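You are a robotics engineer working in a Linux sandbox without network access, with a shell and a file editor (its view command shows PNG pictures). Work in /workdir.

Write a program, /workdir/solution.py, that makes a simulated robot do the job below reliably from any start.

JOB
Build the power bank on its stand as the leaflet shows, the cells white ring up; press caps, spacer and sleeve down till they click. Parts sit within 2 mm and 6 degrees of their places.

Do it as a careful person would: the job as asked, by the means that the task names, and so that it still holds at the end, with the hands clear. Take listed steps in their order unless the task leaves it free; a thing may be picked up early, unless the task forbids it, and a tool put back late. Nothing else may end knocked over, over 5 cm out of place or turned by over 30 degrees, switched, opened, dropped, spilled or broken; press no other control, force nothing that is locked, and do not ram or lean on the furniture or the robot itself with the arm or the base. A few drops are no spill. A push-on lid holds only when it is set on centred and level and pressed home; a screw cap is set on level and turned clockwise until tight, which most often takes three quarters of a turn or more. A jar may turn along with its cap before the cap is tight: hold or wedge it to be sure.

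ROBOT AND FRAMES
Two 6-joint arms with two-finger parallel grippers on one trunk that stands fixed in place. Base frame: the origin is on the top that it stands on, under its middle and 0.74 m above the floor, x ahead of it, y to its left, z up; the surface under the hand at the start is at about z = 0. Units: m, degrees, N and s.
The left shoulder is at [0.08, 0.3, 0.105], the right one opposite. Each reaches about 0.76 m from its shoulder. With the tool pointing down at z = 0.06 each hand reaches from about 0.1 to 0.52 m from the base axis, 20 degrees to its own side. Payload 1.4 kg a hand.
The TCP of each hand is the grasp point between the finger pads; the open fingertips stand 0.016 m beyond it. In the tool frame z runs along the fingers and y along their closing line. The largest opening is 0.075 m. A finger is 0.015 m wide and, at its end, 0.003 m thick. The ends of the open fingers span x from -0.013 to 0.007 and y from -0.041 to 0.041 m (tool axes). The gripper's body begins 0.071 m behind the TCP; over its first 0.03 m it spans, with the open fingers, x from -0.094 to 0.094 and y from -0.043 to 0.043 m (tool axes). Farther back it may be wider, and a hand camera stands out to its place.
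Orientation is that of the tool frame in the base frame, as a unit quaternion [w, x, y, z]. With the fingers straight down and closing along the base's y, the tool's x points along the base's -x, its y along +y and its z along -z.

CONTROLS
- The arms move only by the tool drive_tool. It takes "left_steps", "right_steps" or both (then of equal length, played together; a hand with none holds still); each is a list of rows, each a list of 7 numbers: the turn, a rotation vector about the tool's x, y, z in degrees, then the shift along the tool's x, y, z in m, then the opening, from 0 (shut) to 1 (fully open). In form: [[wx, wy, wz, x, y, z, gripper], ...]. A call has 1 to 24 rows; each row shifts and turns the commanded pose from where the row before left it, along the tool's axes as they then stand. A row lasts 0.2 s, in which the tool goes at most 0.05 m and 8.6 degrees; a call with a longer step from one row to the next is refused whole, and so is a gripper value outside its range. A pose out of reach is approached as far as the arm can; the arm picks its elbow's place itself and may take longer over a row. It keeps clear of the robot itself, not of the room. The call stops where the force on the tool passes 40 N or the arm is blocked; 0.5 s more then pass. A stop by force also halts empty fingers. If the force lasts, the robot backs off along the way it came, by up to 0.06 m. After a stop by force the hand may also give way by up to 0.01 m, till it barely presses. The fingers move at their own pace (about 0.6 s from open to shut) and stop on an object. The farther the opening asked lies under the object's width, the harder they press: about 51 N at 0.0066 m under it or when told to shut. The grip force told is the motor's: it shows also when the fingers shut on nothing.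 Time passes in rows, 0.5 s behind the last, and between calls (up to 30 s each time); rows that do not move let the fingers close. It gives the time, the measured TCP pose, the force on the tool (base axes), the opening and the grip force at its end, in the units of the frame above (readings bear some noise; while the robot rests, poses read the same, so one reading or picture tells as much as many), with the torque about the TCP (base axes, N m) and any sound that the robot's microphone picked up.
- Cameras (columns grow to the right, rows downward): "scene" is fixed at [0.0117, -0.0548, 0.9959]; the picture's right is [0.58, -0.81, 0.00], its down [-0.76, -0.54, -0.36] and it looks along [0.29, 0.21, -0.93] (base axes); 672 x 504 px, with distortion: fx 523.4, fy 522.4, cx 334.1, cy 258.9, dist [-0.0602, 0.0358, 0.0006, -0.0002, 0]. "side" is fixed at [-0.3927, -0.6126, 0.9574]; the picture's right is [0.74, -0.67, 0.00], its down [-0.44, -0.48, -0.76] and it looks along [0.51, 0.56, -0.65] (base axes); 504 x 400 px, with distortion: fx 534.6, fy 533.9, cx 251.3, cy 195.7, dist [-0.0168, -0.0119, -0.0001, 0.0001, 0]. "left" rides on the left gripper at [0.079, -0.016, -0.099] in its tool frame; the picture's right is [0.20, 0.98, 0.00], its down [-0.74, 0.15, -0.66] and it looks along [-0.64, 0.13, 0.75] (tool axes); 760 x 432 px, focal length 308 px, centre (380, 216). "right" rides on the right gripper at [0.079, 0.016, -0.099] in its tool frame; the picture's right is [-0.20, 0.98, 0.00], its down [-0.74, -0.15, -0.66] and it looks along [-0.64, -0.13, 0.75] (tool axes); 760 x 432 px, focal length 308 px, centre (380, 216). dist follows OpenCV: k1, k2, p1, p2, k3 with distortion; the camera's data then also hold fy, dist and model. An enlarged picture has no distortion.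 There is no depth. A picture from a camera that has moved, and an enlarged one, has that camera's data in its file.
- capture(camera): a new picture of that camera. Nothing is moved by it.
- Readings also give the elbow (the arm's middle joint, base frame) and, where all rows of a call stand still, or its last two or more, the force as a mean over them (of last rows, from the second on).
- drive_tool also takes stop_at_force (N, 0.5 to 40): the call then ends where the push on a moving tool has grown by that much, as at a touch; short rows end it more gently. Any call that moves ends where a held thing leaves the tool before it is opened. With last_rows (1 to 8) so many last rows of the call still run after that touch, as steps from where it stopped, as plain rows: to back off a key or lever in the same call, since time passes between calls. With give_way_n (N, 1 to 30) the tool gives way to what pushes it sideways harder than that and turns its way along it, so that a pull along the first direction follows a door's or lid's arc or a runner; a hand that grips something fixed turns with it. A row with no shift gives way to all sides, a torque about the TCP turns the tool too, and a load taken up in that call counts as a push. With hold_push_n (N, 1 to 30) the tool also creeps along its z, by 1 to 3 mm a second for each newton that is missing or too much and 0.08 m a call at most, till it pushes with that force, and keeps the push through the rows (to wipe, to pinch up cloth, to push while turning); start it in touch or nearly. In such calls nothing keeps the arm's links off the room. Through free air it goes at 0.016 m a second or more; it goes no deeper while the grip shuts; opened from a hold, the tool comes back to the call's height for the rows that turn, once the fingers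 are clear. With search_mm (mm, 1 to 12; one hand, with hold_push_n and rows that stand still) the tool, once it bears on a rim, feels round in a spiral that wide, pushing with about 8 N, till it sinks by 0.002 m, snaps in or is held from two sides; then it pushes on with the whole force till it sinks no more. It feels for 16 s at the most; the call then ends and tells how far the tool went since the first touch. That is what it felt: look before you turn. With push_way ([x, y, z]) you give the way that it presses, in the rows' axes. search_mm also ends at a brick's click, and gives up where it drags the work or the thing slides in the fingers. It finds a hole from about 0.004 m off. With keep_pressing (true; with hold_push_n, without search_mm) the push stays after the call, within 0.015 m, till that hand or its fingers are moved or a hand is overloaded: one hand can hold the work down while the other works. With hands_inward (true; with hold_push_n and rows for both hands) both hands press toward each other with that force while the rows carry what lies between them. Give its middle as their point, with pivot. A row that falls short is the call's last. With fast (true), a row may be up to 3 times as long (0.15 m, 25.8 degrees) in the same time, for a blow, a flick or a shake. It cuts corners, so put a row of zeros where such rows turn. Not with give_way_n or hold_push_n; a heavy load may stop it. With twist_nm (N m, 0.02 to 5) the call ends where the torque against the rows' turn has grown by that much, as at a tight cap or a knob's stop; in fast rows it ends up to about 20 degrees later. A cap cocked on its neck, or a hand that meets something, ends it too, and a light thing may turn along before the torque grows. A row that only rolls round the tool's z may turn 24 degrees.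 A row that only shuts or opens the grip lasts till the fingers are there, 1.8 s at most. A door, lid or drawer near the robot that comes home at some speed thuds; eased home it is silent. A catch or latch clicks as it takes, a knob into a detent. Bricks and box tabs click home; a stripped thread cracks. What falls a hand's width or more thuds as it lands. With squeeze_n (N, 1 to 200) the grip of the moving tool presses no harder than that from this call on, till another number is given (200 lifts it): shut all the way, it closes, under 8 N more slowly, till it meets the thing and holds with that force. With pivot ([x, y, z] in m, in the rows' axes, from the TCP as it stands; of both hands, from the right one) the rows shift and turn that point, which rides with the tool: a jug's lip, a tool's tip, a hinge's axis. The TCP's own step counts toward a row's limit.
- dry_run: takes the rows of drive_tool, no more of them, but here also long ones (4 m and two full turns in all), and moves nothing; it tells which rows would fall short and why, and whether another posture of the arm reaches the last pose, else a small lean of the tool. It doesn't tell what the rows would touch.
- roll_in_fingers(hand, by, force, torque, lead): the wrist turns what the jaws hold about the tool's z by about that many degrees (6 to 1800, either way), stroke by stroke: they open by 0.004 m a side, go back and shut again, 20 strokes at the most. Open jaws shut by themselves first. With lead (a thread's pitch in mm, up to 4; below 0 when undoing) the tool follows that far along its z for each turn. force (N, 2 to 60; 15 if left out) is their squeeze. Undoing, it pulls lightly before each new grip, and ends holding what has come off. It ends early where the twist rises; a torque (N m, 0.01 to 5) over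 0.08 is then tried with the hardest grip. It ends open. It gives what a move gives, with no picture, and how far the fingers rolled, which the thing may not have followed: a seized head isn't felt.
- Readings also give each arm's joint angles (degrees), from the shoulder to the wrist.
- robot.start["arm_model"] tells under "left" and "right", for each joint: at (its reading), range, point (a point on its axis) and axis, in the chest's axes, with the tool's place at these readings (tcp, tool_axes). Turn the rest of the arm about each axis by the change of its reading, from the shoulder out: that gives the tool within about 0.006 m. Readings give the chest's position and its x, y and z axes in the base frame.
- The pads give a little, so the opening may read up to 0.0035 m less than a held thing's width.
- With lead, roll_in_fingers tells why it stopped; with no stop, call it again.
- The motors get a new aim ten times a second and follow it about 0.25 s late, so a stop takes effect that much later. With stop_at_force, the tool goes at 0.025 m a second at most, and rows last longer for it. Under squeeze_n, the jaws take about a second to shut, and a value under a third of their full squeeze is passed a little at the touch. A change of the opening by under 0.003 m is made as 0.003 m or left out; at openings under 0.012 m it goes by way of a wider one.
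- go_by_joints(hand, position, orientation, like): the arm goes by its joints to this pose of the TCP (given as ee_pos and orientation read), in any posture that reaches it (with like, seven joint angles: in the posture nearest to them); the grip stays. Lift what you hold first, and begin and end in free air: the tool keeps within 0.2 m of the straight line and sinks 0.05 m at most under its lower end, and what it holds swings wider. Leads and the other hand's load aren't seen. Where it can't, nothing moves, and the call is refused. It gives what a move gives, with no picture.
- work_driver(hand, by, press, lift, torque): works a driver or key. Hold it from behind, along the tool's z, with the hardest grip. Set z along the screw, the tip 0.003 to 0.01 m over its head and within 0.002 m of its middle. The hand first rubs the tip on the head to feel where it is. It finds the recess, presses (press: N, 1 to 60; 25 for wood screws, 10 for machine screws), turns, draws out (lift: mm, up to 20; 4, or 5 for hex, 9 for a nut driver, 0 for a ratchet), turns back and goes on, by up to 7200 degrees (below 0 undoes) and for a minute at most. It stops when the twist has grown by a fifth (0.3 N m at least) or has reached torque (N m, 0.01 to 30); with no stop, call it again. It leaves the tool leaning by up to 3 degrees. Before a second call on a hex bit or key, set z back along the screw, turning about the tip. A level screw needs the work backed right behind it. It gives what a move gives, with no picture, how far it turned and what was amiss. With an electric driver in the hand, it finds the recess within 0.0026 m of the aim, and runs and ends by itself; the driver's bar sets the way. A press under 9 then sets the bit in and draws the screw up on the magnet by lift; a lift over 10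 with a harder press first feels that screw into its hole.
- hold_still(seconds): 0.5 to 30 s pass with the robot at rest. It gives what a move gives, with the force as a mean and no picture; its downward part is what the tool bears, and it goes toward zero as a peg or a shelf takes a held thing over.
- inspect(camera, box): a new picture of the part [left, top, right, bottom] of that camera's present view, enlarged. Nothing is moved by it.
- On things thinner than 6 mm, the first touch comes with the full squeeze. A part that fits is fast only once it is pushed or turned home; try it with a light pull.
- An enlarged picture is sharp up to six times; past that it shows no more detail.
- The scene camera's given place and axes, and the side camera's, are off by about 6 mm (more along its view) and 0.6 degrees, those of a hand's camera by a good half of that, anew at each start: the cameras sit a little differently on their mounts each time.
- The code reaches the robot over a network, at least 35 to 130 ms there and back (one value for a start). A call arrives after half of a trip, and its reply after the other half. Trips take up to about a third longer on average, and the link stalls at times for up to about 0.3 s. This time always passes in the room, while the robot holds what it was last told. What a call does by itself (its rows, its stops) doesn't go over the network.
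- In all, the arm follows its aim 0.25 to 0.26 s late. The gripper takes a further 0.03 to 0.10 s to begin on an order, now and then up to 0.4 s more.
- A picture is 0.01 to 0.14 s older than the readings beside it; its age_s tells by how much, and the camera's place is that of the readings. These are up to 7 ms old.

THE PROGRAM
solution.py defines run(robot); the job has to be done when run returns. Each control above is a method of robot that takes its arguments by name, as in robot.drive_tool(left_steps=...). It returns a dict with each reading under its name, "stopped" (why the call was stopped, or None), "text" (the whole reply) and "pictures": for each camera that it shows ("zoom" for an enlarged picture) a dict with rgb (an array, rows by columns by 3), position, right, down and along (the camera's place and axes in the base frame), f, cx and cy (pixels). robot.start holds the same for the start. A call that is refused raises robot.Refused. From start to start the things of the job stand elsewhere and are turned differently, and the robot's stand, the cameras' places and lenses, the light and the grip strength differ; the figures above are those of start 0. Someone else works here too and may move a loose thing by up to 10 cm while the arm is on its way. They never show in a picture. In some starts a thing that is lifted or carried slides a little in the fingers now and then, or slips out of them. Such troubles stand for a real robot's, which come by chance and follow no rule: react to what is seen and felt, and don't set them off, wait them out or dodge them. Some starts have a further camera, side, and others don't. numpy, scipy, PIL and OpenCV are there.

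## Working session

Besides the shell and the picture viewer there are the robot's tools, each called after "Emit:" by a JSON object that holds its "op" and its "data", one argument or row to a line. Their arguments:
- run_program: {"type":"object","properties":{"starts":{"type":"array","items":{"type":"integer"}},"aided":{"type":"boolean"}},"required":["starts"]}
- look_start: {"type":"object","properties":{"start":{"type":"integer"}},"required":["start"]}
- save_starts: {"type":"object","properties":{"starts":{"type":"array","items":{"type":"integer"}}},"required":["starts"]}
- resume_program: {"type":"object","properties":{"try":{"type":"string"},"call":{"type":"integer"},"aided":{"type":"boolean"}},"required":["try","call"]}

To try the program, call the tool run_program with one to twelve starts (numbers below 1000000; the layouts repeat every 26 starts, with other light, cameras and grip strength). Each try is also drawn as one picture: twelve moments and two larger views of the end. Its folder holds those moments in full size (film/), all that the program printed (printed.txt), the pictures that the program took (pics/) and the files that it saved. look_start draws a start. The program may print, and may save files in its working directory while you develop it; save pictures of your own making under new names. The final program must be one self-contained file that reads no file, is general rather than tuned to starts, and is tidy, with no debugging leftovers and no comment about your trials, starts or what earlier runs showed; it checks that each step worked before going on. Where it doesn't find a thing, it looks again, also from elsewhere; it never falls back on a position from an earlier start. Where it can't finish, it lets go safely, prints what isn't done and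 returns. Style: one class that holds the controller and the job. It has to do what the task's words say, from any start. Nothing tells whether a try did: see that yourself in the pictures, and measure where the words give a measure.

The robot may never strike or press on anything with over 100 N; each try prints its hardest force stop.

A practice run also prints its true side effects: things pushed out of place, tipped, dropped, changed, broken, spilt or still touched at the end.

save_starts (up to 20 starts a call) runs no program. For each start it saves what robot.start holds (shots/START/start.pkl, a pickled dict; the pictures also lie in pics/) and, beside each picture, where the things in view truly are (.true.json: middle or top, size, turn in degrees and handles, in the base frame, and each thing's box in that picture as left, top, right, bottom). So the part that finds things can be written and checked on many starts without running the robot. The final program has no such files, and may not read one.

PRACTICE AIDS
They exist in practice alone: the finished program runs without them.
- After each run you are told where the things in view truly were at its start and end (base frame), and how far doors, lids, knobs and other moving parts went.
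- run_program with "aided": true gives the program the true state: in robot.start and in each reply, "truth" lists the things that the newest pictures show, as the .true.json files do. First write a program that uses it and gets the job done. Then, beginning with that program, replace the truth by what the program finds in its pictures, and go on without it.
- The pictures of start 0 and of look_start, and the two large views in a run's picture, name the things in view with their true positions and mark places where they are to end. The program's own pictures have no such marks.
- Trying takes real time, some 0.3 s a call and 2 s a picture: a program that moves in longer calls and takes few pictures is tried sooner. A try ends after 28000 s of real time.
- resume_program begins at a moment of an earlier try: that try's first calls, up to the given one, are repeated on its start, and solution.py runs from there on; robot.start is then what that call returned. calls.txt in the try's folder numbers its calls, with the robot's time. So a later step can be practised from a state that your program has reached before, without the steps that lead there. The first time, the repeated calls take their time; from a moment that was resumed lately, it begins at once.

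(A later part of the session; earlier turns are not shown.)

```bash
cd /workdir; cat src/a_geom.py src/b_arm.py src/f_job.py
```

```text
"""Builds the power bank on its stand with two soft, camera-guided arms."""
import itertools
from types import SimpleNamespace as Record

import cv2
import numpy as np
from scipy.linalg import block_diag
from scipy.ndimage import binary_opening, distance_transform_edt, grey_opening, map_coordinates
from scipy.spatial import ConvexHull
from scipy.spatial.transform import Rotation

MM = 1e-3
DEG = np.pi / 180
EX, EY, EZ = np.eye(3)


# ---------------------------------------------------------------- rigid motions

def rot(v):
    """Rotation matrix of a rotation vector."""
    return cv2.Rodrigues(np.asarray(v, float))[0]


def rotvec(R):
    return Rotation.from_matrix(R).as_rotvec()


def frame(R=None, p=None):
    X = np.eye(4)
    if R is not None:
        X[:3, :3] = R
    if p is not None:
        X[:3, 3] = p
    return X


def shift(x=0.0, y=0.0, z=0.0):
    return frame(p=(x, y, z))


def turn(axis, angle):
    return frame(rot(axis * angle))


def flat(x, y, z, yaw):
    return frame(rot(EZ * yaw), (x, y, z))


def inv(X):
    return frame(X[:3, :3].T, -X[:3, :3].T @ X[:3, 3])


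def apply(X, points):
    return np.asarray(points) @ X[:3, :3].T + X[:3, 3]


def nudge(X, d):
    """X shifted by d[:3] and turned by d[3:], both along its own axes."""
    return X @ frame(rot(d[3:]), d[:3])


def offset(A, B):
    """The d for which nudge(A, d) is B."""
    D = inv(A) @ B
    return np.r_[D[:3, 3], rotvec(D[:3, :3])]


def adjoint(X):
    """Carries a small shift and turn from the axes of X to those that X is given in."""
    R, p = X[:3, :3], X[:3, 3]
    return np.block([[R, np.cross(p, R.T).T], [np.zeros((3, 3)), R]])


def spread(*sigma):
    """Covariance of a pose from three shifts in mm and three turns in degrees."""
    return np.diag(np.multiply(sigma, [MM] * 3 + [DEG] * 3) ** 2)


def yaw_of(X):
    return np.arctan2(X[1, 0], X[0, 0])


def tilt_of(X):
    return np.arccos(np.clip(X[2, 2], -1, 1))


def unit(v):
    return v / np.maximum(np.linalg.norm(v, axis=-1, keepdims=True), 1e-12)


# ---------------------------------------------------------------- shapes (given in mm)

def rounded(length, width, radius, z, x=0.0, y=0.0, steps=4):
    """Level outline of a rectangle with rounded corners."""
    points = []
    for k, (sx, sy) in enumerate(((1, 1), (-1, 1), (-1, -1), (1, -1))):
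        a = (k + np.linspace(0, 1, steps + 1)) * np.pi / 2
        points.append(np.c_[x + sx * (length / 2 - radius) + radius * np.cos(a),
                            y + sy * (width / 2 - radius) + radius * np.sin(a), np.full(len(a), z)])
    return np.vstack(points) * MM


def disc(radius, z, x=0.0, y=0.0, steps=20, phase=0.0):
    a = (np.arange(steps) + phase) * 2 * np.pi / steps
    return np.c_[x + radius * np.cos(a), y + radius * np.sin(a), np.full(steps, z)] * MM


def slab(length, width, radius, z0, z1, bevel=0.0, x=0.0, y=0.0, steps=4):
    """Corner points of an upright prism whose upper and lower edges are bevelled."""
    rings = [(0, z0 + bevel), (0, z1 - bevel)]
    if bevel:
        rings += [(0.3 * bevel, z0 + 0.3 * bevel), (0.3 * bevel, z1 - 0.3 * bevel), (bevel, z0), (bevel, z1)]
    return np.vstack([rounded(length - 2 * d, width - 2 * d, max(radius - d, 0.01), z, x, y, steps)
                      for d, z in rings])


def planes(points):
    """Bounding planes (outward normal, offset) of the convex hull of the points."""
    return np.unique(ConvexHull(points).equations.round(5), axis=0)


def hidden(eye, points, bounds, margin):
    """Which points lie behind or in a convex body, grown by the margin, as seen from the eye."""
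    start = bounds[:, :3] @ eye + bounds[:, 3] - margin
    rate = (points - eye) @ bounds[:, :3].T
    t = -start / np.where(np.abs(rate) < 1e-12, 1e-12, rate)
    enter = np.where(rate < 0, t, 0).max(axis=1)
    leave = np.where(rate >= 0, t, 1).min(axis=1)
    return enter < np.minimum(leave, 1)


# ---------------------------------------------------------------- the arms

UPPER_ARM, FOREARM, WRIST_LINK = 0.264, np.array([0.245, 0.0, 0.06]), 0.074
SHOULDER = np.array([0.02, 0.0, 0.1051])
WRIST_TO_TCP, WRIST_MOTOR = np.array([0.044, 0.0, 0.1662]), np.array([0.0, 0.0, 0.05])
TOOL_AT_ZERO = np.array([[0.0, 0.0, 1.0], [0.0, 1.0, 0.0], [-1.0, 0.0, 0.0]])
BASES = {'left': np.array([0.06, 0.3, 0.0]), 'right': np.array([0.06, -0.3, 0.0])}
OPEN = 0.075
LIMITS = np.array([[-145, -86, -84, -87, -86, -116], [145, 115, 82, 87, 86, 116]]) * DEG
STRETCHED = np.array([-180, -180, -58, -180, -180, -180]) * DEG


def about(axis, angle):
    """Rotation matrices about the x (0), y (1) or z (2) axis for an array of angles."""
    R = np.zeros(np.shape(angle) + (3, 3))
    i, j = (axis + 1) % 3, (axis + 2) % 3
    R[..., axis, axis] = 1
    R[..., i, i] = R[..., j, j] = np.cos(angle)
    R[..., j, i] = np.sin(angle)
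    R[..., i, j] = -R[..., j, i]
    return R


def chain(base, q):
    """Tool poses and the shoulder, elbow, forearm end, wrist and wrist motor points for arrays of joint angles."""
    q = np.asarray(q)
    R = about(2, q[..., 0])
    joints = [base + R @ SHOULDER]
    for k, link in ((1, EZ * UPPER_ARM), (2, FOREARM), (3, EX * WRIST_LINK)):
        R = R @ about(1, q[..., k])
        joints.append(joints[-1] + R @ link)
    joints.append(joints[-1] + R @ WRIST_MOTOR)
    R = R @ about(2, q[..., 4]) @ about(0, q[..., 5]) @ TOOL_AT_ZERO
    X = np.zeros(q.shape[:-1] + (4, 4))
    X[..., :3, :3], X[..., :3, 3], X[..., 3, 3] = R, joints[3] + R @ WRIST_TO_TCP, 1
    return X, np.stack(joints, -2)


def forward(base, q):
    return chain(base, q)[0]


def inverse(base, X):
    """Joint angles (elbow up) for arrays of tool poses; NaN where the arm is too short."""
    R = X[..., :3, :3]
    w = X[..., :3, 3] - R @ WRIST_TO_TCP - base
    q1 = np.arctan2(w[..., 1], w[..., 0])
    M = about(2, -q1) @ R @ TOOL_AT_ZERO.T
    pitch = np.arctan2(-M[..., 2, 0], M[..., 0, 0])
    a = np.hypot(w[..., 0], w[..., 1]) - WRIST_LINK * np.cos(pitch) - SHOULDER[0]
    b = w[..., 2] + WRIST_LINK * np.sin(pitch) - SHOULDER[2]
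    fore = np.linalg.norm(FOREARM)
    c = (a * a + b * b - UPPER_ARM ** 2 - fore ** 2) / (2 * UPPER_ARM * fore)
    bend = np.arccos(np.where(np.abs(c) < 0.98, c, np.nan))
    q2 = np.arctan2(a, b) - np.arctan2(fore * np.sin(bend), UPPER_ARM + fore * np.cos(bend))
    q3 = bend - np.arctan2(FOREARM[0], FOREARM[2])
    return np.stack([q1, q2, q3, pitch - q2 - q3, np.arcsin(np.clip(M[..., 1, 0], -1, 1)),
                     np.arctan2(-M[..., 1, 2], M[..., 1, 1])], -1)


def slack(q):
    """Distance of the joint angles from their nearest limit; negative where they are out of reach."""
    return np.nan_to_num(np.minimum(q - LIMITS[0], LIMITS[1] - q).min(-1), nan=-1.0)


def steps(base, path):
    """The tool's shifts and turns from each posture to the next."""
    X = forward(base, path)
    return np.array([offset(A, B) for A, B in zip(X, X[1:])])


def strides(base, path):
    """The lengths of those shifts and turns, as shares of a comfortable row."""
    return np.linalg.norm(steps(base, path).reshape(-1, 2, 3), axis=2) / [0.045, 8 * DEG]


def jacobian(base, q):
    """Motion of the tool along and about its own axes for each joint."""
    X = forward(base, np.vstack([q, q + 1e-5 * np.eye(6)]))
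    return np.array([offset(X[0], Y) for Y in X[1:]]).T / 1e-5


# ---------------------------------------------------------------- the job

DOWN = turn(EY, np.pi)
FLIPS = np.array([np.eye(4), turn(EZ, np.pi)])
TIP = 16 * MM


def resting(kind, axis, degrees):
    """The pose of a part that lies on the table, turned over about the axis, with its middle over the origin."""
    over = turn(axis, degrees * DEG)
    corners = apply(over, MODELS[kind].corners)
    return shift(*-(corners.min(0) + corners.max(0))[:2] / 2, -corners[:, 2].min()) @ over


def grips(width, tips, along=(0,), leans=range(-30, 41, 10), bite=0.0, spin=0, roll=0, cost=0):
    """Grips on a part that rests rolled about its length: how wide it is there, the fingertips' heights and
    their places along it (mm). The fingers close across the part turned by spin, and lean about a point that
    is a bite behind their tips (degrees)."""
    return [Record(pose=flat(x * MM, 0, (z + max(bite, 4 * abs(np.sin(lean * DEG)))) * MM, spin * DEG)
                   @ turn(EY, -lean * DEG) @ DOWN @ shift(z=bite * MM - TIP),
                   width=width * MM, roll=roll, cost=cost + abs(x) / 10)
            for z in tips for x in along for lean in leans]


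def part(kind, seats=(), lead=0, sink=0, fitting=(), carrying=(), turning=(), squeeze=0, guides=(), press=None,
         waits=0.0, tumbles=(), twins=(0, 180)):
    """A part's data, lengths in mm. Seats: x and z on the stand. Lead: how high over its seat it first meets
    its place. Sink: how far it then goes in by the shoulder alone. Its grips serve for fitting it, only for
    carrying it, or only for turning it over between the hands. Guides: the parts that show its place.
    Press: 'held', or the height and the gap at which the fingertips press it home. Waits: the height at which
    it is laid out. Tumbles: the turns after which it also lies still."""
    shape, holds = MODELS[kind], [*fitting, *carrying, *turning]
    middle = shift(z=shape.bodies[0][0][:, 2].mean())
    return Record(kind=kind, seats=[shift(x * MM, 0, z * MM) for x, z in seats], lead=lead * MM, sink=sink * MM,
                  grips=np.array([inv(resting(kind, EX, hold.roll)) @ hold.pose for hold in holds]),
                  widths=np.array([hold.width for hold in holds]), costs=np.array([hold.cost for hold in holds]),
                  fitting=slice(len(fitting)), upright=slice(len(fitting) + len(carrying)), squeeze=squeeze,
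                  guides=guides, press=press, waits=shift(z=waits * MM), thin=shape.high[2] < 0.02,
                  rests=[np.eye(4)] + [resting(kind, *tumble) for tumble in tumbles],
                  twins=[middle @ turn(EX, a * DEG) @ inv(middle) for a in twins])


def overturned(width, tips, thickness, along=(0, -32, 32)):
    """The grips on a long part that lies upside down or on its side."""
    return grips(width, [tips], along, roll=180) + grips(thickness, [width - 12], along[:1], roll=90, cost=2)


ALONG = (0, -32, 32)
PARTS = {p.kind: p for p in (
    part('stand', twins=[0]),
    part('holder', twins=[0]),
    part('foot cap', [(0, 14)], 4.5, 1.5, grips(29.4, [2.6], ALONG), [], overturned(29.4, 3, 9.8),
         20, ('stand',), (5, 0), waits=13, tumbles=[(EX, 180)]),
    part('plate', [(0, 19)], 7.5, 1, grips(21.4, [-0.6], ALONG), [], overturned(21.4, 0, 3),
         15, ('stand',), waits=13, tumbles=[(EX, 180)]),
    part('spacer', [(0, 21)], 6, 4, grips(22.2, [10]), grips(22.2, [10], ALONG[1:]),
         grips(22.2, [10], ALONG, roll=180) + grips(22, [10], (-10.5, 10.5), roll=90),
         30, ('stand',), 'held', tumbles=[(EX, 90)], twins=(0, 90, 180, 270)),
    part('cell', [(x, 22) for x in ROW], 21, 6, grips(18.4, [50], leans=range(-100, 101, 10), bite=6), [],
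         grips(18.4, [50], leans=range(-105, 106, 15), bite=6, roll=180),
         25, ('spacer', 'stand', 'cell'), tumbles=[(EY, 90)]),
    part('bridge', [(0, 79.5)], 7.5, 6, grips(25.4, [3.5], ALONG), [], overturned(25.4, 3, 10.3),
         25, ('spacer', 'stand', 'cell'), waits=2.5),
    part('board', [(0, 89.8)], 4.7, 2, grips(18.5, [-1.7], ALONG) + grips(6.6, [3.5], PORTS, cost=2), [],
         overturned(18.5, 5, 2.5), 15, ('bridge', 'stand'), waits=13),
    part('sleeve', [(0, 19)], 71, 6, grips(29.4, [60, 46, 33]) + grips(29.4, [25], leans=(0, 10), cost=1), grips(29.4, [60], ALONG[1:]), [],
         30, ('bridge', 'stand', 'board'), 'held', tumbles=[(EX, 90)]),
    part('top cap', [(0, 101.5)], 4, 2, grips(29.4, [3.8], ALONG), grips(29.4, [1.5], ALONG), overturned(29.4, 1, 7),
         20, ('sleeve', 'stand'), (7, 14), tumbles=[(EX, 180)]),
    part('dust cap', [(x, 103.5) for x in PORTS], 5, 3, grips(12, [5]),
         grips(12, [3]) + grips(20, [4], leans=range(-60, 61, 10), spin=90, cost=1), grips(6, [5.6], roll=180),
         15, ('top cap', 'sleeve'), (9, 0), tumbles=[(EX, 59), (EX, 90), (EX, 180)]))}

# Where there is no room for a straight grip, the fingers come askew, and the part gives way as they close.
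SKEW_ANGLES = np.array([*itertools.product((0, -15, 15), (0, -18, 18)), (-30, 0), (30, 0)])
SKEWS = np.array([shift(z=TIP) @ turn(EX, a) @ turn(EZ, b) @ shift(z=-TIP) for a, b in SKEW_ANGLES * DEG])
SKEW_COSTS = np.abs(SKEW_ANGLES).sum(1) / 3
PULLS = np.array([frame(p=rot(EZ * a * DEG) @ EX * length) for a in range(0, 360, 30) for length in (0.05, 0.08)])
MEETINGS = np.array([flat(x, y, 0.19, yaw * DEG) @ turn(EY, -lean * DEG) @ DOWN @ turn(EZ, roll * DEG)
                     for x in (0.23, 0.29) for y in (-0.05, 0.05) for yaw in range(-90, 91, 30)
                     for lean in (40, 65, 90) for roll in range(-90, 91, 30)])
PASSING = 30
LOOKALIKES = (('spacer', 'top cap'), ('foot cap', 'holder', 'fingers'))
PEEKS = np.array([turn(EZ, yaw * DEG) @ turn(EY, lean * DEG) @ DOWN @ shift(0.015, 0, -0.09)
                  for yaw in range(0, 360, 20) for lean in (-30, -15, 0, 15, 30)])
SEARCH_ORDER = ['stand', 'plate', 'sleeve', 'top cap', 'bridge', 'board', 'spacer', 'holder', 'foot cap',
                *['dust cap'] * 2, *['cell'] * 5]

# The sleeve is too wide to be gripped as it lies. One finger dips into an open end, under the upper wall,
# and tips it up about its far edge till the wall is in line with the fingers and can be pinched.
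ENDS = np.array([np.eye(4), shift(z=86 * MM) @ turn(EY, np.pi)])
RIM, FAR_EDGE, BITE = shift(0, 14.1 * MM, 86 * MM), shift(y=-14.7 * MM), 20 * MM
DIPS = np.array([28, 35, 42]) * DEG
PINCHES = np.array([shift(x * MM, 0, -BITE) @ turn(EY, lean * DEG) @ DOWN @ flip @ shift(z=-TIP)
                    for x in (-22, 0, 22) for lean in range(-45, 46, 15) for flip in FLIPS])


def hooking(dip, share):
    """In the lying sleeve's axes: where a pinch is counted from, when that share of the tipping is done."""
    tipped = FAR_EDGE @ turn(EX, -share * dip) @ inv(FAR_EDGE)
    return tipped @ RIM @ turn(EX, (share - 1) * dip) @ shift(y=(1 - share) * BITE * np.tan(dip) / 2)


BEFORE, HOOKED, TIPPED = (np.array([hooking(dip, share) @ shift(z=back) @ PINCHES for dip in DIPS])
                          for share, back in ((0, BITE + 14 * MM), (0, 0), (1, 0)))
HOOK_COSTS = np.array([[-6], [-4], [4]]) + (PINCHES[:, 0, 3] / 0.025) ** 2

SIGNS = {'left': np.array([-1, 1, 1, 1, 1, -1]), 'right': np.array([1, 1, 1, 1, -1, 1])}
FRICTION = np.array([0.4, 1.0, 0.75, 0.55, 0.45, 0.35]) * DEG
SCATTER = np.array([0.1, 0.2, 0.27, 0.15, 0.08, 0.13]) * DEG
BACK = np.array([1.3, 1.5, 1.8, 1.5, 1.3, 1.5]) * DEG
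OFFSETS = np.array([1.6, 0.8, 1.0, 3, 2, 3.5]) * DEG
DRIFT = np.array([0.15, 0.35, 0.2, 0.2, 0.15, 0.15]) * DEG
PLAY = 0.1 * DEG
SHOULDER_ONLY = np.eye(6)[1]
STILL, SLIP = np.zeros((6, 6)), spread(4, 0.1, 4, 0.5, 7, 0.3)
SHOVE = spread(6, 6, 0.1, 0.1, 0.1, 3)
LOOKOUTS = ((60, 60), (-45, 60), (60, -45), (0, 0), (-80, 30), (30, -80))


def symmetries(kind, X):
    """The turns about its own axis after which a thing at pose X looks the same and can be gripped."""
    if kind == 'cell':
        level = np.arctan2(X[2, 1], X[2, 0])
        return np.array([turn(EZ, level + a * DEG) for a in range(0, 360, 15 if abs(X[2, 2]) > 0.7 else 180)])
    return FLIPS[:1] if kind == 'sleeve' and X[2, 2] < 0.7 else FLIPS


def laid(part, X):
    """The poses in which a part lies still on the table, at the place and in the direction that it has at pose X."""
    shape = MODELS[part.kind]
    long = np.argmax(shape.high - shape.low)
    return [flat(*apply(X, shape.middle)[:2], 0, np.arctan2(*X[1::-1, long]) - np.arctan2(*rest[1::-1, long])) @ flip @ rest
            for rest in part.rests for flip in FLIPS[:1 + (abs(rest[2, 2]) < 0.9)]]


def depth_of(X, shape, grip):
    """How far the fingertips reach down beside a thing at pose X."""
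    return apply(X, shape.corners)[:, 2].max() - apply(X @ grip, EZ * TIP)[2] + 5 * MM * np.sin(tilt_of(X @ grip @ DOWN))


def upward(X):
    """The steepest way along which the fingers of a tool at pose X can be drawn off what lies between them."""
    return unit(EZ - X[:3, 1] * X[2, 1])


def tip_height(X, width):
    """The height of the lower fingertip (with a negative width, of the upper one), for arrays of tool poses."""
    return X[..., 2, 3] + TIP * X[..., 2, 2] - np.abs(X[..., 2, 1]) * width / 2 - np.abs(X[..., 2, 0]) * 4 * MM


def touching(X):
    """The tool pose X, shifted till the lowest part of its closed fingertips is at the origin."""
    corners = apply(X, [(6 * MM, 0, TIP), (-5 * MM, 0, TIP)])
    return frame(p=-corners[corners[:, 2] < corners[:, 2].min() + MM].mean(0)) @ X


TOUCHES = np.array([touching(turn(EZ, yaw * DEG) @ turn(EY, lean * DEG) @ turn(EX, roll * DEG) @ DOWN)
                    for yaw in range(0, 360, 15) for lean in (-25, -12, 0, 12, 25) for roll in (-25, -12, 0, 12, 25)])


def lever(shape):
    """How far from its middle a part's fit is felt."""
    return min(1.8 * (shape.high[0] - shape.high[1]), 0.048)


def sideways(miss, shape):
    """How far a miss puts the worse end of a part aside."""
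    return np.hypot(miss[0], abs(miss[1]) + lever(shape) * abs(miss[5]))


def excess(amount, scale):
    return (np.maximum(amount, 0) / scale) ** 2


def eased(count):
    return (1 - np.cos(np.arange(1, count + 1) * np.pi / count)) / 2


def best_turns(rates, miss):
    """The joint turns, the shoulder's left out, that promise the least miss when their own scatter is counted."""
    options = []
    for chosen in itertools.product((0, 1), (0,), (0, 1), (0, 1), (0, 1), (0, 1)):
        A = rates * chosen
        turns = -np.linalg.solve(A.T @ A + 20 * np.eye(6), A.T @ miss)
        if any(chosen):
            options.append((np.sum((miss + A @ turns) ** 2) + 0.4 * np.sum((A * SCATTER) ** 2), turns * chosen))
    return min(options, key=lambda option: option[0])[1]


def level_spread(X, *sigma):
    """A spread along the base's axes, carried into those of the pose X."""
    A = adjoint(frame(X[:3, :3].T))
    return A @ spread(*sigma) @ A.T


def finger_spread(X, cov):
    """A spread about the fingertips along the tool's axes, carried into those of a thing held at pose X."""
    A = adjoint(inv(X) @ shift(z=TIP - 4 * MM))
    return A @ cov @ A.T
```

```bash
cd /workdir; sed -n 1,360p src/g_class.py
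```

```text
class Trouble(Exception):
    """A step has not worked."""


class PowerBankBuilder:
    """Keeps one Kalman estimate of the arms' errors, the cameras and the parts, and builds by it."""

    def __init__(self, robot):
        self.robot, self.reading = robot, robot.start
        self.cov, self.nodes = np.zeros((0, 0)), []
        self.hands = [self.new_hand(name) for name in BASES]
        self.scene = self.new_camera('scene', None, spread(7, 7, 12, 0.7, 0.7, 0.7))
        self.things = [self.new_node(kind, None, None, np.eye(6), shape=MODELS[kind], part=PARTS[kind], seat=None,
                                     last=None, tried=[], strayed=False) for kind in SEARCH_ORDER]
        self.stand = self.things[0]
        self.stand.seat = np.eye(4)
        self.heights, self.cards = np.full(COLUMNS.shape[:2], np.inf), np.zeros(COLUMNS.shape[:2], bool)
        self.field, self.clicks, self.failures, self.attempt, self.caution = None, 0, [], None, 0.004
        self.setbacks = (Trouble, robot.Refused, np.linalg.LinAlgError)

    # ------------------------------------------------------------ the estimate

    def new_node(self, kind, parent, pose, cov, **more):
        node = Record(kind=kind, parent=parent, pose=pose, slot=slice(len(self.cov), len(self.cov) + len(cov)), **more)
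        self.cov = block_diag(self.cov, cov)
        self.nodes.append(node)
        return node

    def new_hand(self, name):
        """A hand's errors are a lasting offset and a passing play for each joint."""
        hand = self.new_node('hand', None, None, np.diag(np.r_[OFFSETS, np.full(6, PLAY)] ** 2), name=name,
                             base=BASES[name], error=np.zeros((2, 6)), read=self.joints(name),
                             sag=np.zeros(6), friction=FRICTION, lag_cov=np.tile(np.diag([0.5 * DEG, 0.15 * DEG]) ** 2, (6, 1, 1)), opening=OPEN, held=None, anchored=False)
        hand.aim = hand.read
        hand.camera = self.new_camera(name, hand, spread(4, 4, 4, 0.4, 0.4, 0.4))
        return hand

    def new_camera(self, name, parent, cov):
        picture = self.robot.start['pictures'][name]
        gain = table_gain(picture['rgb'])
        return self.new_node('camera', parent, inv(self.pose(parent)) @ camera_pose(picture), cov, name=name,
                             gain=np.ones(3) if gain is None else gain, f=picture['f'],
                             centre=np.array([picture['cx'], picture['cy']]), size=np.array(picture['rgb'].shape[1::-1]))

    def pose(self, node):
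        if node is None:
            return np.eye(4)
        if node.kind == 'hand':
            return forward(node.base, node.read + node.error.sum(0))
        return self.pose(node.parent) @ node.pose

    def rates(self, node):
        """How a node moves, in its own axes, with each error of the estimate."""
        if node is None:
            return np.zeros((6, len(self.cov)))
        rates = self.rates(node.parent)
        if node.kind == 'hand':
            rates[:, node.slot] = np.tile(jacobian(node.base, node.read + node.error.sum(0)), 2)
        else:
            rates = adjoint(inv(node.pose)) @ rates
            rates[:, node.slot] += np.eye(6)
        return rates

    def relative(self, a, b):
        """The pose of b in the axes of a, and its rates."""
        Z = inv(self.pose(a)) @ self.pose(b)
        return Z, self.rates(b) - adjoint(inv(Z)) @ self.rates(a)

    def doubt(self, a, b):
        """How far from its estimate b may well be, as seen from a."""
        H = self.relative(a, b)[1][:3]
        return np.sqrt(np.trace(H @ self.cov @ H.T))

    def update(self, H, information, pull):
        PH = self.cov @ H.T
        gain = PH @ np.linalg.inv(np.eye(len(H)) + information @ H @ PH)
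        self.cov = self.cov - gain @ information @ PH.T
        self.cov = (self.cov + self.cov.T) / 2
        change = gain @ pull
        for node in self.nodes:
            if node.kind == 'hand':
                node.error = node.error + change[node.slot].reshape(2, 6)
            elif node.pose is not None:
                node.pose = nudge(node.pose, change[node.slot])

    def expect(self, a, b, X, *sigma):
        """Takes it as measured that b has the pose X in the axes of a."""
        Z, H = self.relative(a, b)
        information = np.linalg.inv(spread(*sigma))
        self.update(H, information, information @ offset(Z, X))

    def restart(self, node, parent, pose, cov):
        node.parent, node.pose = parent, pose
        self.cov[node.slot], self.cov[:, node.slot] = 0, 0
        self.cov[node.slot, node.slot] = cov

    def redefine(self, node, parent, pose, H):
        T = np.eye(len(self.cov))
        T[node.slot] = H
        node.parent, node.pose, self.cov = parent, pose, T @ self.cov @ T.T

    def attach(self, node, parent):
        self.redefine(node, parent, *self.relative(parent, node))

    def loosen(self, node, cov):
        self.cov[node.slot, node.slot] += cov

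    def found(self, *kinds):
        return [t for t in self.things if t.pose is not None and (not kinds or t.kind in kinds)]

    def distance(self, thing, points):
        return prism_distance(self.pose(thing), thing.shape.high, thing.shape.high[2], points)

    def built(self, *kinds):
        return [t for t in self.found(*kinds) if t.seat is not None]

    # ------------------------------------------------------------ seeing

    def photograph(self, camera, things=()):
        """All of a camera's view, or the part of it that shows the given things."""
        low, high = np.zeros(2), camera.size
        if things:
            where = np.vstack([pixels(camera, apply(self.relative(camera, t)[0], t.shape.corners)) for t in things])
            where = np.clip(where, 0, camera.size)
            half = camera.size / 2 * np.clip(np.max((np.ptp(where, axis=0) + 40) / camera.size), 0.25 if camera.parent else 0.17, 1)
            middle = np.clip((where.min(0) + where.max(0)) / 2, half, camera.size - half)
            low, high = middle - half, middle + half
        picture = self.robot.inspect(camera=camera.name, box=np.r_[low, high].tolist())['pictures']['zoom']
        gain = table_gain(picture['rgb'])
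        camera.gain = camera.gain if gain is None else gain
        return Record(image=picture['rgb'] * camera.gain.astype(np.float32), f=picture['f'], camera=camera,
                      centre=np.array([picture['cx'], picture['cy']]) - 0.5,
                      fingers=[(inv(camera.pose), jaws(self.width(camera.parent)), 1.0 * MM)] if camera.parent else [])

    def overview(self):
        """A sharp view from the scene camera."""
        whole = self.robot.capture(camera='scene')['pictures']['scene']
        tile = self.scene.size / 3
        boxes = [np.clip(np.r_[tile * at - 3, tile * np.add(at, 1) + 3], 0, np.tile(self.scene.size, 2))
                 for at in itertools.product(range(3), repeat=2)]
        view = mosaic(whole, [self.robot.inspect(camera='scene', box=b.tolist())['pictures']['zoom'] for b in boxes], 3)
        view.camera, view.fingers = self.scene, []
        self.loosen(self.scene, spread(0.5, 0.5, 0.5, 0.03, 0.03, 0.03))
        return view

    def kept(self, view):
        """Ties a hand's view to the place where it was taken, so that it still serves after the hand has moved."""
        node = self.new_node('camera', view.camera, np.eye(4), STILL)
        self.attach(node, None)
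        view.camera = node
        return view

    def blockers(self, view, thing, Z):
        """The fingers and the things that may stand before the given one in the view."""
        def extent(X, shape):
            middle = apply(X, (shape.low + shape.high) / 2)
            return unit(middle), np.arcsin(min(np.linalg.norm(shape.high - shape.low) / 2 / np.linalg.norm(middle), 1))

        way, size = extent(Z, thing.shape)
        blockers, to_camera = list(view.fingers), inv(self.pose(view.camera))
        for other in self.found():
            Y = to_camera @ self.pose(other)
            other_way, other_size = extent(Y, other.shape)
            open_to_view = other is thing or other is self.stand or (other.kind, thing.kind) == ('foot cap', 'plate')
            if not open_to_view and way @ other_way > np.cos(size + other_size):
                blockers.append((Y, other.shape, 0.5 * MM))
        return blockers

    def absorb(self, view, thing, fit):
        Z, H = self.relative(view.camera, thing)
        slop = spread(0.1, 0.1, 0.15, 0.3, 0.3, 100) if thing.kind == 'cell' else spread(0.1, 0.1, 0.15, 0.2, 0.1, 0.1)
        soften = np.linalg.inv((5 if thing.kind in ('stand', 'holder') else 1) * np.eye(6) + fit.information @ slop)
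        self.update(H, soften @ fit.information, soften @ (fit.information @ offset(Z, fit.pose) + fit.pull))

    def measure(self, view, thing, moved):
        """The fit of a thing in the view, where enough of it shows."""
        Z, H = self.relative(view.camera, thing)
        if not np.any(inside(view, pixels(view, apply(Z, thing.shape.corners)))):
            return None
        prior = 1.5 * (H @ self.cov @ H.T + moved) + spread(0.4, 0.4, 0.4, 0.3, 0.3, 0.3)
        fit = fit_pose(view, Z, thing.shape, prior, self.blockers(view, thing, Z))
        self.note('observe', view, thing, Z, fit, fit is not None and fit.match > 0.6)
        if fit and np.trace(prior[:3, :3]) > 0.016 ** 2:
            return fit if fit.match + min(fit.share, 0.75) / 2 > 1.13 else None
        return fit if fit and (fit.share >= 0.15 or fit.count >= 25 and fit.match > 0.8) else None

    def observe(self, view, thing, least=0.6, moves=(STILL,)):
        """Corrects the estimate by how the thing shows in the view, and tells whether it does. It may have
        moved by any of the given spreads, but each wider one has to fit clearly better."""
        best = None
        for moved in moves:
            fit = self.measure(view, thing, moved) if least < 1 else None
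            if fit and fit.match >= least:
                best, least = (fit, moved), fit.match
            least += 0.1
        if best:
            self.loosen(thing, best[1])
            self.absorb(view, thing, best[0])
        return best is not None

    def study_fingers(self, hand):
        """Finds where the camera sits on the hand, from the fingertips in its view."""
        shape = jaws(self.width(hand))
        tips = self.new_node('tips', hand, np.eye(4), STILL, shape=model(shape.bodies[:2]))
        for things in ([], [tips]):
            view = self.photograph(hand.camera, things)
            Z, H = self.relative(hand.camera, hand)
            fit = fit_pose(view, Z, shape, 1.5 * H @ self.cov @ H.T + spread(0.3, 0.3, 0.3, 0.1, 0.1, 0.1))
            if fit and fit.match > 0.85:
                self.absorb(view, hand, fit)

    def read_label(self, view, sleeve):
        """Gives the sleeve the axes in which its label, a little nearer to the top end, fits best."""
        Z = self.relative(view.camera, sleeve)[0]
        fits = [fit_pose(view, Z @ end, sleeve.shape, spread(2, 2, 2, 1, 1, 1), view.fingers) for end in ENDS]
        self.note('label', [fit and round(fit.match, 2) for fit in fits])
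        self.relabel(sleeve, ENDS[np.argmax([fit.match if fit else 0 for fit in fits])])

    def read_ends(self, views, cell):
        """Turns the cell's axes over where its white ring shows at the other end, and tells whether it does."""
        upright, overturned = (sum(cell_end(view, self.relative(view.camera, cell)[0] @ twin) for view in views)
                               for twin in cell.part.twins)
        self.note('ends', upright, overturned)
        if overturned > upright:
            self.relabel(cell, cell.part.twins[1])
        return overturned > upright

    def candidates(self, view, thing):
        """Fits of the thing at the places where its colour shows, each with a score."""
        eye, part, shape = self.pose(view.camera), thing.part, thing.shape
        rests = part.rests if thing.kind == 'sleeve' else [part.waits]
        found = []
        for rest in rests:
            upright = rest[2, 2] > 0.7
            spin = 0.01 if thing.kind == 'cell' and upright else 5
            sigma = (5, 5, 7, 0.7, 0.7, spin) if view.camera is self.scene else (6, 6, 10, 2.5, 2.5, spin)
            places = likely_places(coarsened(view), eye, thing.kind, rest, SEARCH_ORDER.count(thing.kind) + 3)
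            for X in (place @ flip @ rest for place in places for flip in FLIPS[:2 - upright]):
                fit = None if self.taken(X, shape) else fit_pose(view, inv(eye) @ X, shape, level_spread(X, *sigma), view.fingers)
                if fit:
                    found.append(Record(view=view, fit=fit, place=X, score=fit.match * min(1, fit.share / 0.7)))
        return found

    def taken(self, X, shape):
        """Whether a known thing or the robot itself is where the shape would be."""
        middle = apply(X, (shape.low + shape.high) / 2)
        return (any(self.distance(t, middle) < 0.012 for t in self.found())
                or any(prism_distance(Y, (r, r), height, middle) < 0.003 for Y, r, height in FIXTURES))

    def search(self, views):
        """Looks for the missing things in the views."""
        options, unseen = {}, []
        for thing in (t for t in self.things if t.pose is None and t.last is None):
            if thing.kind not in options:
                options[thing.kind] = sorted((c for view in views for c in self.candidates(view, thing) if c.score > 0.62),
                                             key=lambda c: c.score + 0.1 * (c.view.camera is self.scene))
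            while options[thing.kind] and thing.pose is None:
                best = options[thing.kind].pop()
                eye = self.pose(best.view.camera)
                X = eye @ best.fit.pose
                way = X[:3, 3] - eye[:3, 3]
                rest = flat(*(eye[:3, 3] + way * (best.place[2, 3] - eye[2, 3]) / way[2]),
                            yaw_of(X @ inv(best.place))) @ frame(best.place[:3, :3])
                if not self.taken(rest, thing.shape):
                    self.restart(thing, None, rest, STILL)
                    self.unsure(thing, 40, 2.5 if thing.kind == 'bridge' else 0.4, 0.3, 10)
                    self.absorb(best.view, thing, best.fit)
                    self.note('adopt', best.view, thing, best.fit.pose, best.fit, True)
                    unseen += [(view, thing) for view in views if view is not best.view and not self.observe(view, thing, 0.85)]
        for view, thing in unseen:
            self.observe(view, thing, 0.7)

    def carve(self, view):
        """Notes as free whatever the view looks through on its way to the table or a known thing."""
        eye = self.pose(view.camera)
        coarse = coarsened(view)
        ground = cv2.morphologyEx(coloured(coarse, 'table', 'card').astype(np.uint8), cv2.MORPH_OPEN, np.ones((3, 3), np.uint8))
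        for thing in self.found():
            if view.camera is self.scene or thing.part.thin:
                ground |= silhouette(coarse, inv(eye) @ self.pose(thing), thing.shape, 0.006)
        ground = cv2.morphologyEx(ground, cv2.MORPH_CLOSE, np.ones((7, 7), np.uint8))
        self.heights = np.minimum(self.heights, free_heights(coarse, eye, ground > 0))
        if view.camera is self.scene:
            self.cards |= lookup(coarse, coloured(coarse, 'card'), apply(inv(eye), FEET))
        for thing in self.found():
            X, height = self.pose(thing), thing.shape.high[2]
            self.heights[prism_distance(X, thing.shape.high, height, FEET + EZ * apply(X, EZ * height / 2)[2]) < 0.012] = 0
        self.field = None

    def survey(self):
        """Folds the arms and finds the parts and the free room."""
        views = []
        for hand in self.hands:
            bearing = hand.read[0]
            self.anchor(hand)
            self.move(hand, [self.stance(hand, bearing, 0.32, 10), self.stance(hand, bearing)])
            self.study_fingers(hand)
        for bearings in ((0, 45), (20, 60)):
            for inward in bearings:
                for hand in self.hands:
                    self.move(hand, [self.stance(hand, -np.sign(hand.base[1]) * inward * DEG)])
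                views += [self.kept(self.photograph(hand.camera)) for hand in self.hands] + [self.overview()]
            self.search(views)
            if all(t.pose is not None for t in self.things if t.kind != 'holder'):
                break
        if self.stand.pose is None:
            raise Trouble('the stand is not in sight')
        for view in views:
            if self.doubt(view.camera, self.stand) < 0.008:
                self.carve(view)

    # ------------------------------------------------------------ things that have fallen or were moved

    def miss(self, thing):
        """Notes that a thing is no longer where it was."""
        thing.last = apply(self.pose(thing), thing.shape.middle)
        self.note('LOST', thing, thing.last)
        thing.pose, thing.seat, thing.strayed = None, None, True

    def gone(self, view, thing):
        """Whether bare ground shows in the view where the thing should be."""
        shown = silhouette(coarsened(view), self.relative(view.camera, thing)[0], thing.shape, 0)
        bare = coloured(coarsened(view), 'table', 'card')[shown]
        return len(bare) > 50 and bare.mean() > (0.7 if thing.part.thin and thing.part.seats else 0.35)

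    def sights(self, views, thing):
        """Each view with its camera's pose and its votes for the missing thing."""
        alike = next((kinds for kinds in LOOKALIKES if thing.kind in kinds), [thing.kind])
        sights = []
        for view in views:
            eye, coarse = self.pose(view.camera), coarsened(view)
            shapes = [(inv(eye) @ self.pose(other), other.shape) for other in self.found(*alike) if other is not thing]
            shapes += [(X, Record(corners=points)) for X, fingers, _ in view.fingers for points, _ in fingers.bodies if 'fingers' in alike]
            explained = np.zeros(coarse.image.shape[:2], bool)
            for X, shape in shapes:
                explained |= silhouette(coarse, X, shape, 0.003)
            sights.append((coarse, eye, colour_votes(coarse, thing.kind, explained, coarse.f / eye[2, 3])))
        return sights

    def close_views(self, thing):
        """Takes a hand to two places over the thing, from which it sees two sides of it at a slant."""
        eyes = np.array([(PEEKS @ hand.camera.pose)[:, :3, 3] for hand in self.hands])
        costs = excess(52 * DEG - np.arccos(unit(eyes)[..., 2]), (5 if thing.kind == 'dust cap' else 15) * DEG)
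        costs += 3 * min(len(thing.tried), 3) * np.random.default_rng(len(thing.tried)).random(costs.shape)
        for _ in range(2):
            middle = apply(self.pose(thing), thing.shape.middle) + EZ * 0.3 * max(thing.shape.high[2] - 0.02, 0)
            X, lines = frame(p=middle) @ PEEKS, middle + np.multiply.outer(np.linspace(0.1, 0.6, 10), eyes)
            screened = np.any([self.distance(other, lines) < 0.008 for other in self.found() if other is not thing], (0, 1))
            total = self.crowding(X, 0, self.strain(X, 0) + costs + 15 * screened, [], OPEN)
            if total.min() > 70:
                raise Trouble('a place cannot be seen from close by')
            h, k = np.unravel_index(total.argmin(), total.shape)
            hand = self.hands[h]
            hand.opening = OPEN
            self.park(self.mate(hand))
            self.travel(hand, self.posture(hand, X[k]))
            costs += 30 * np.exp(-np.sum((eyes - eyes[h, k]) ** 2, -1) / 0.09 ** 2)
            costs[1 - h] += 5
```

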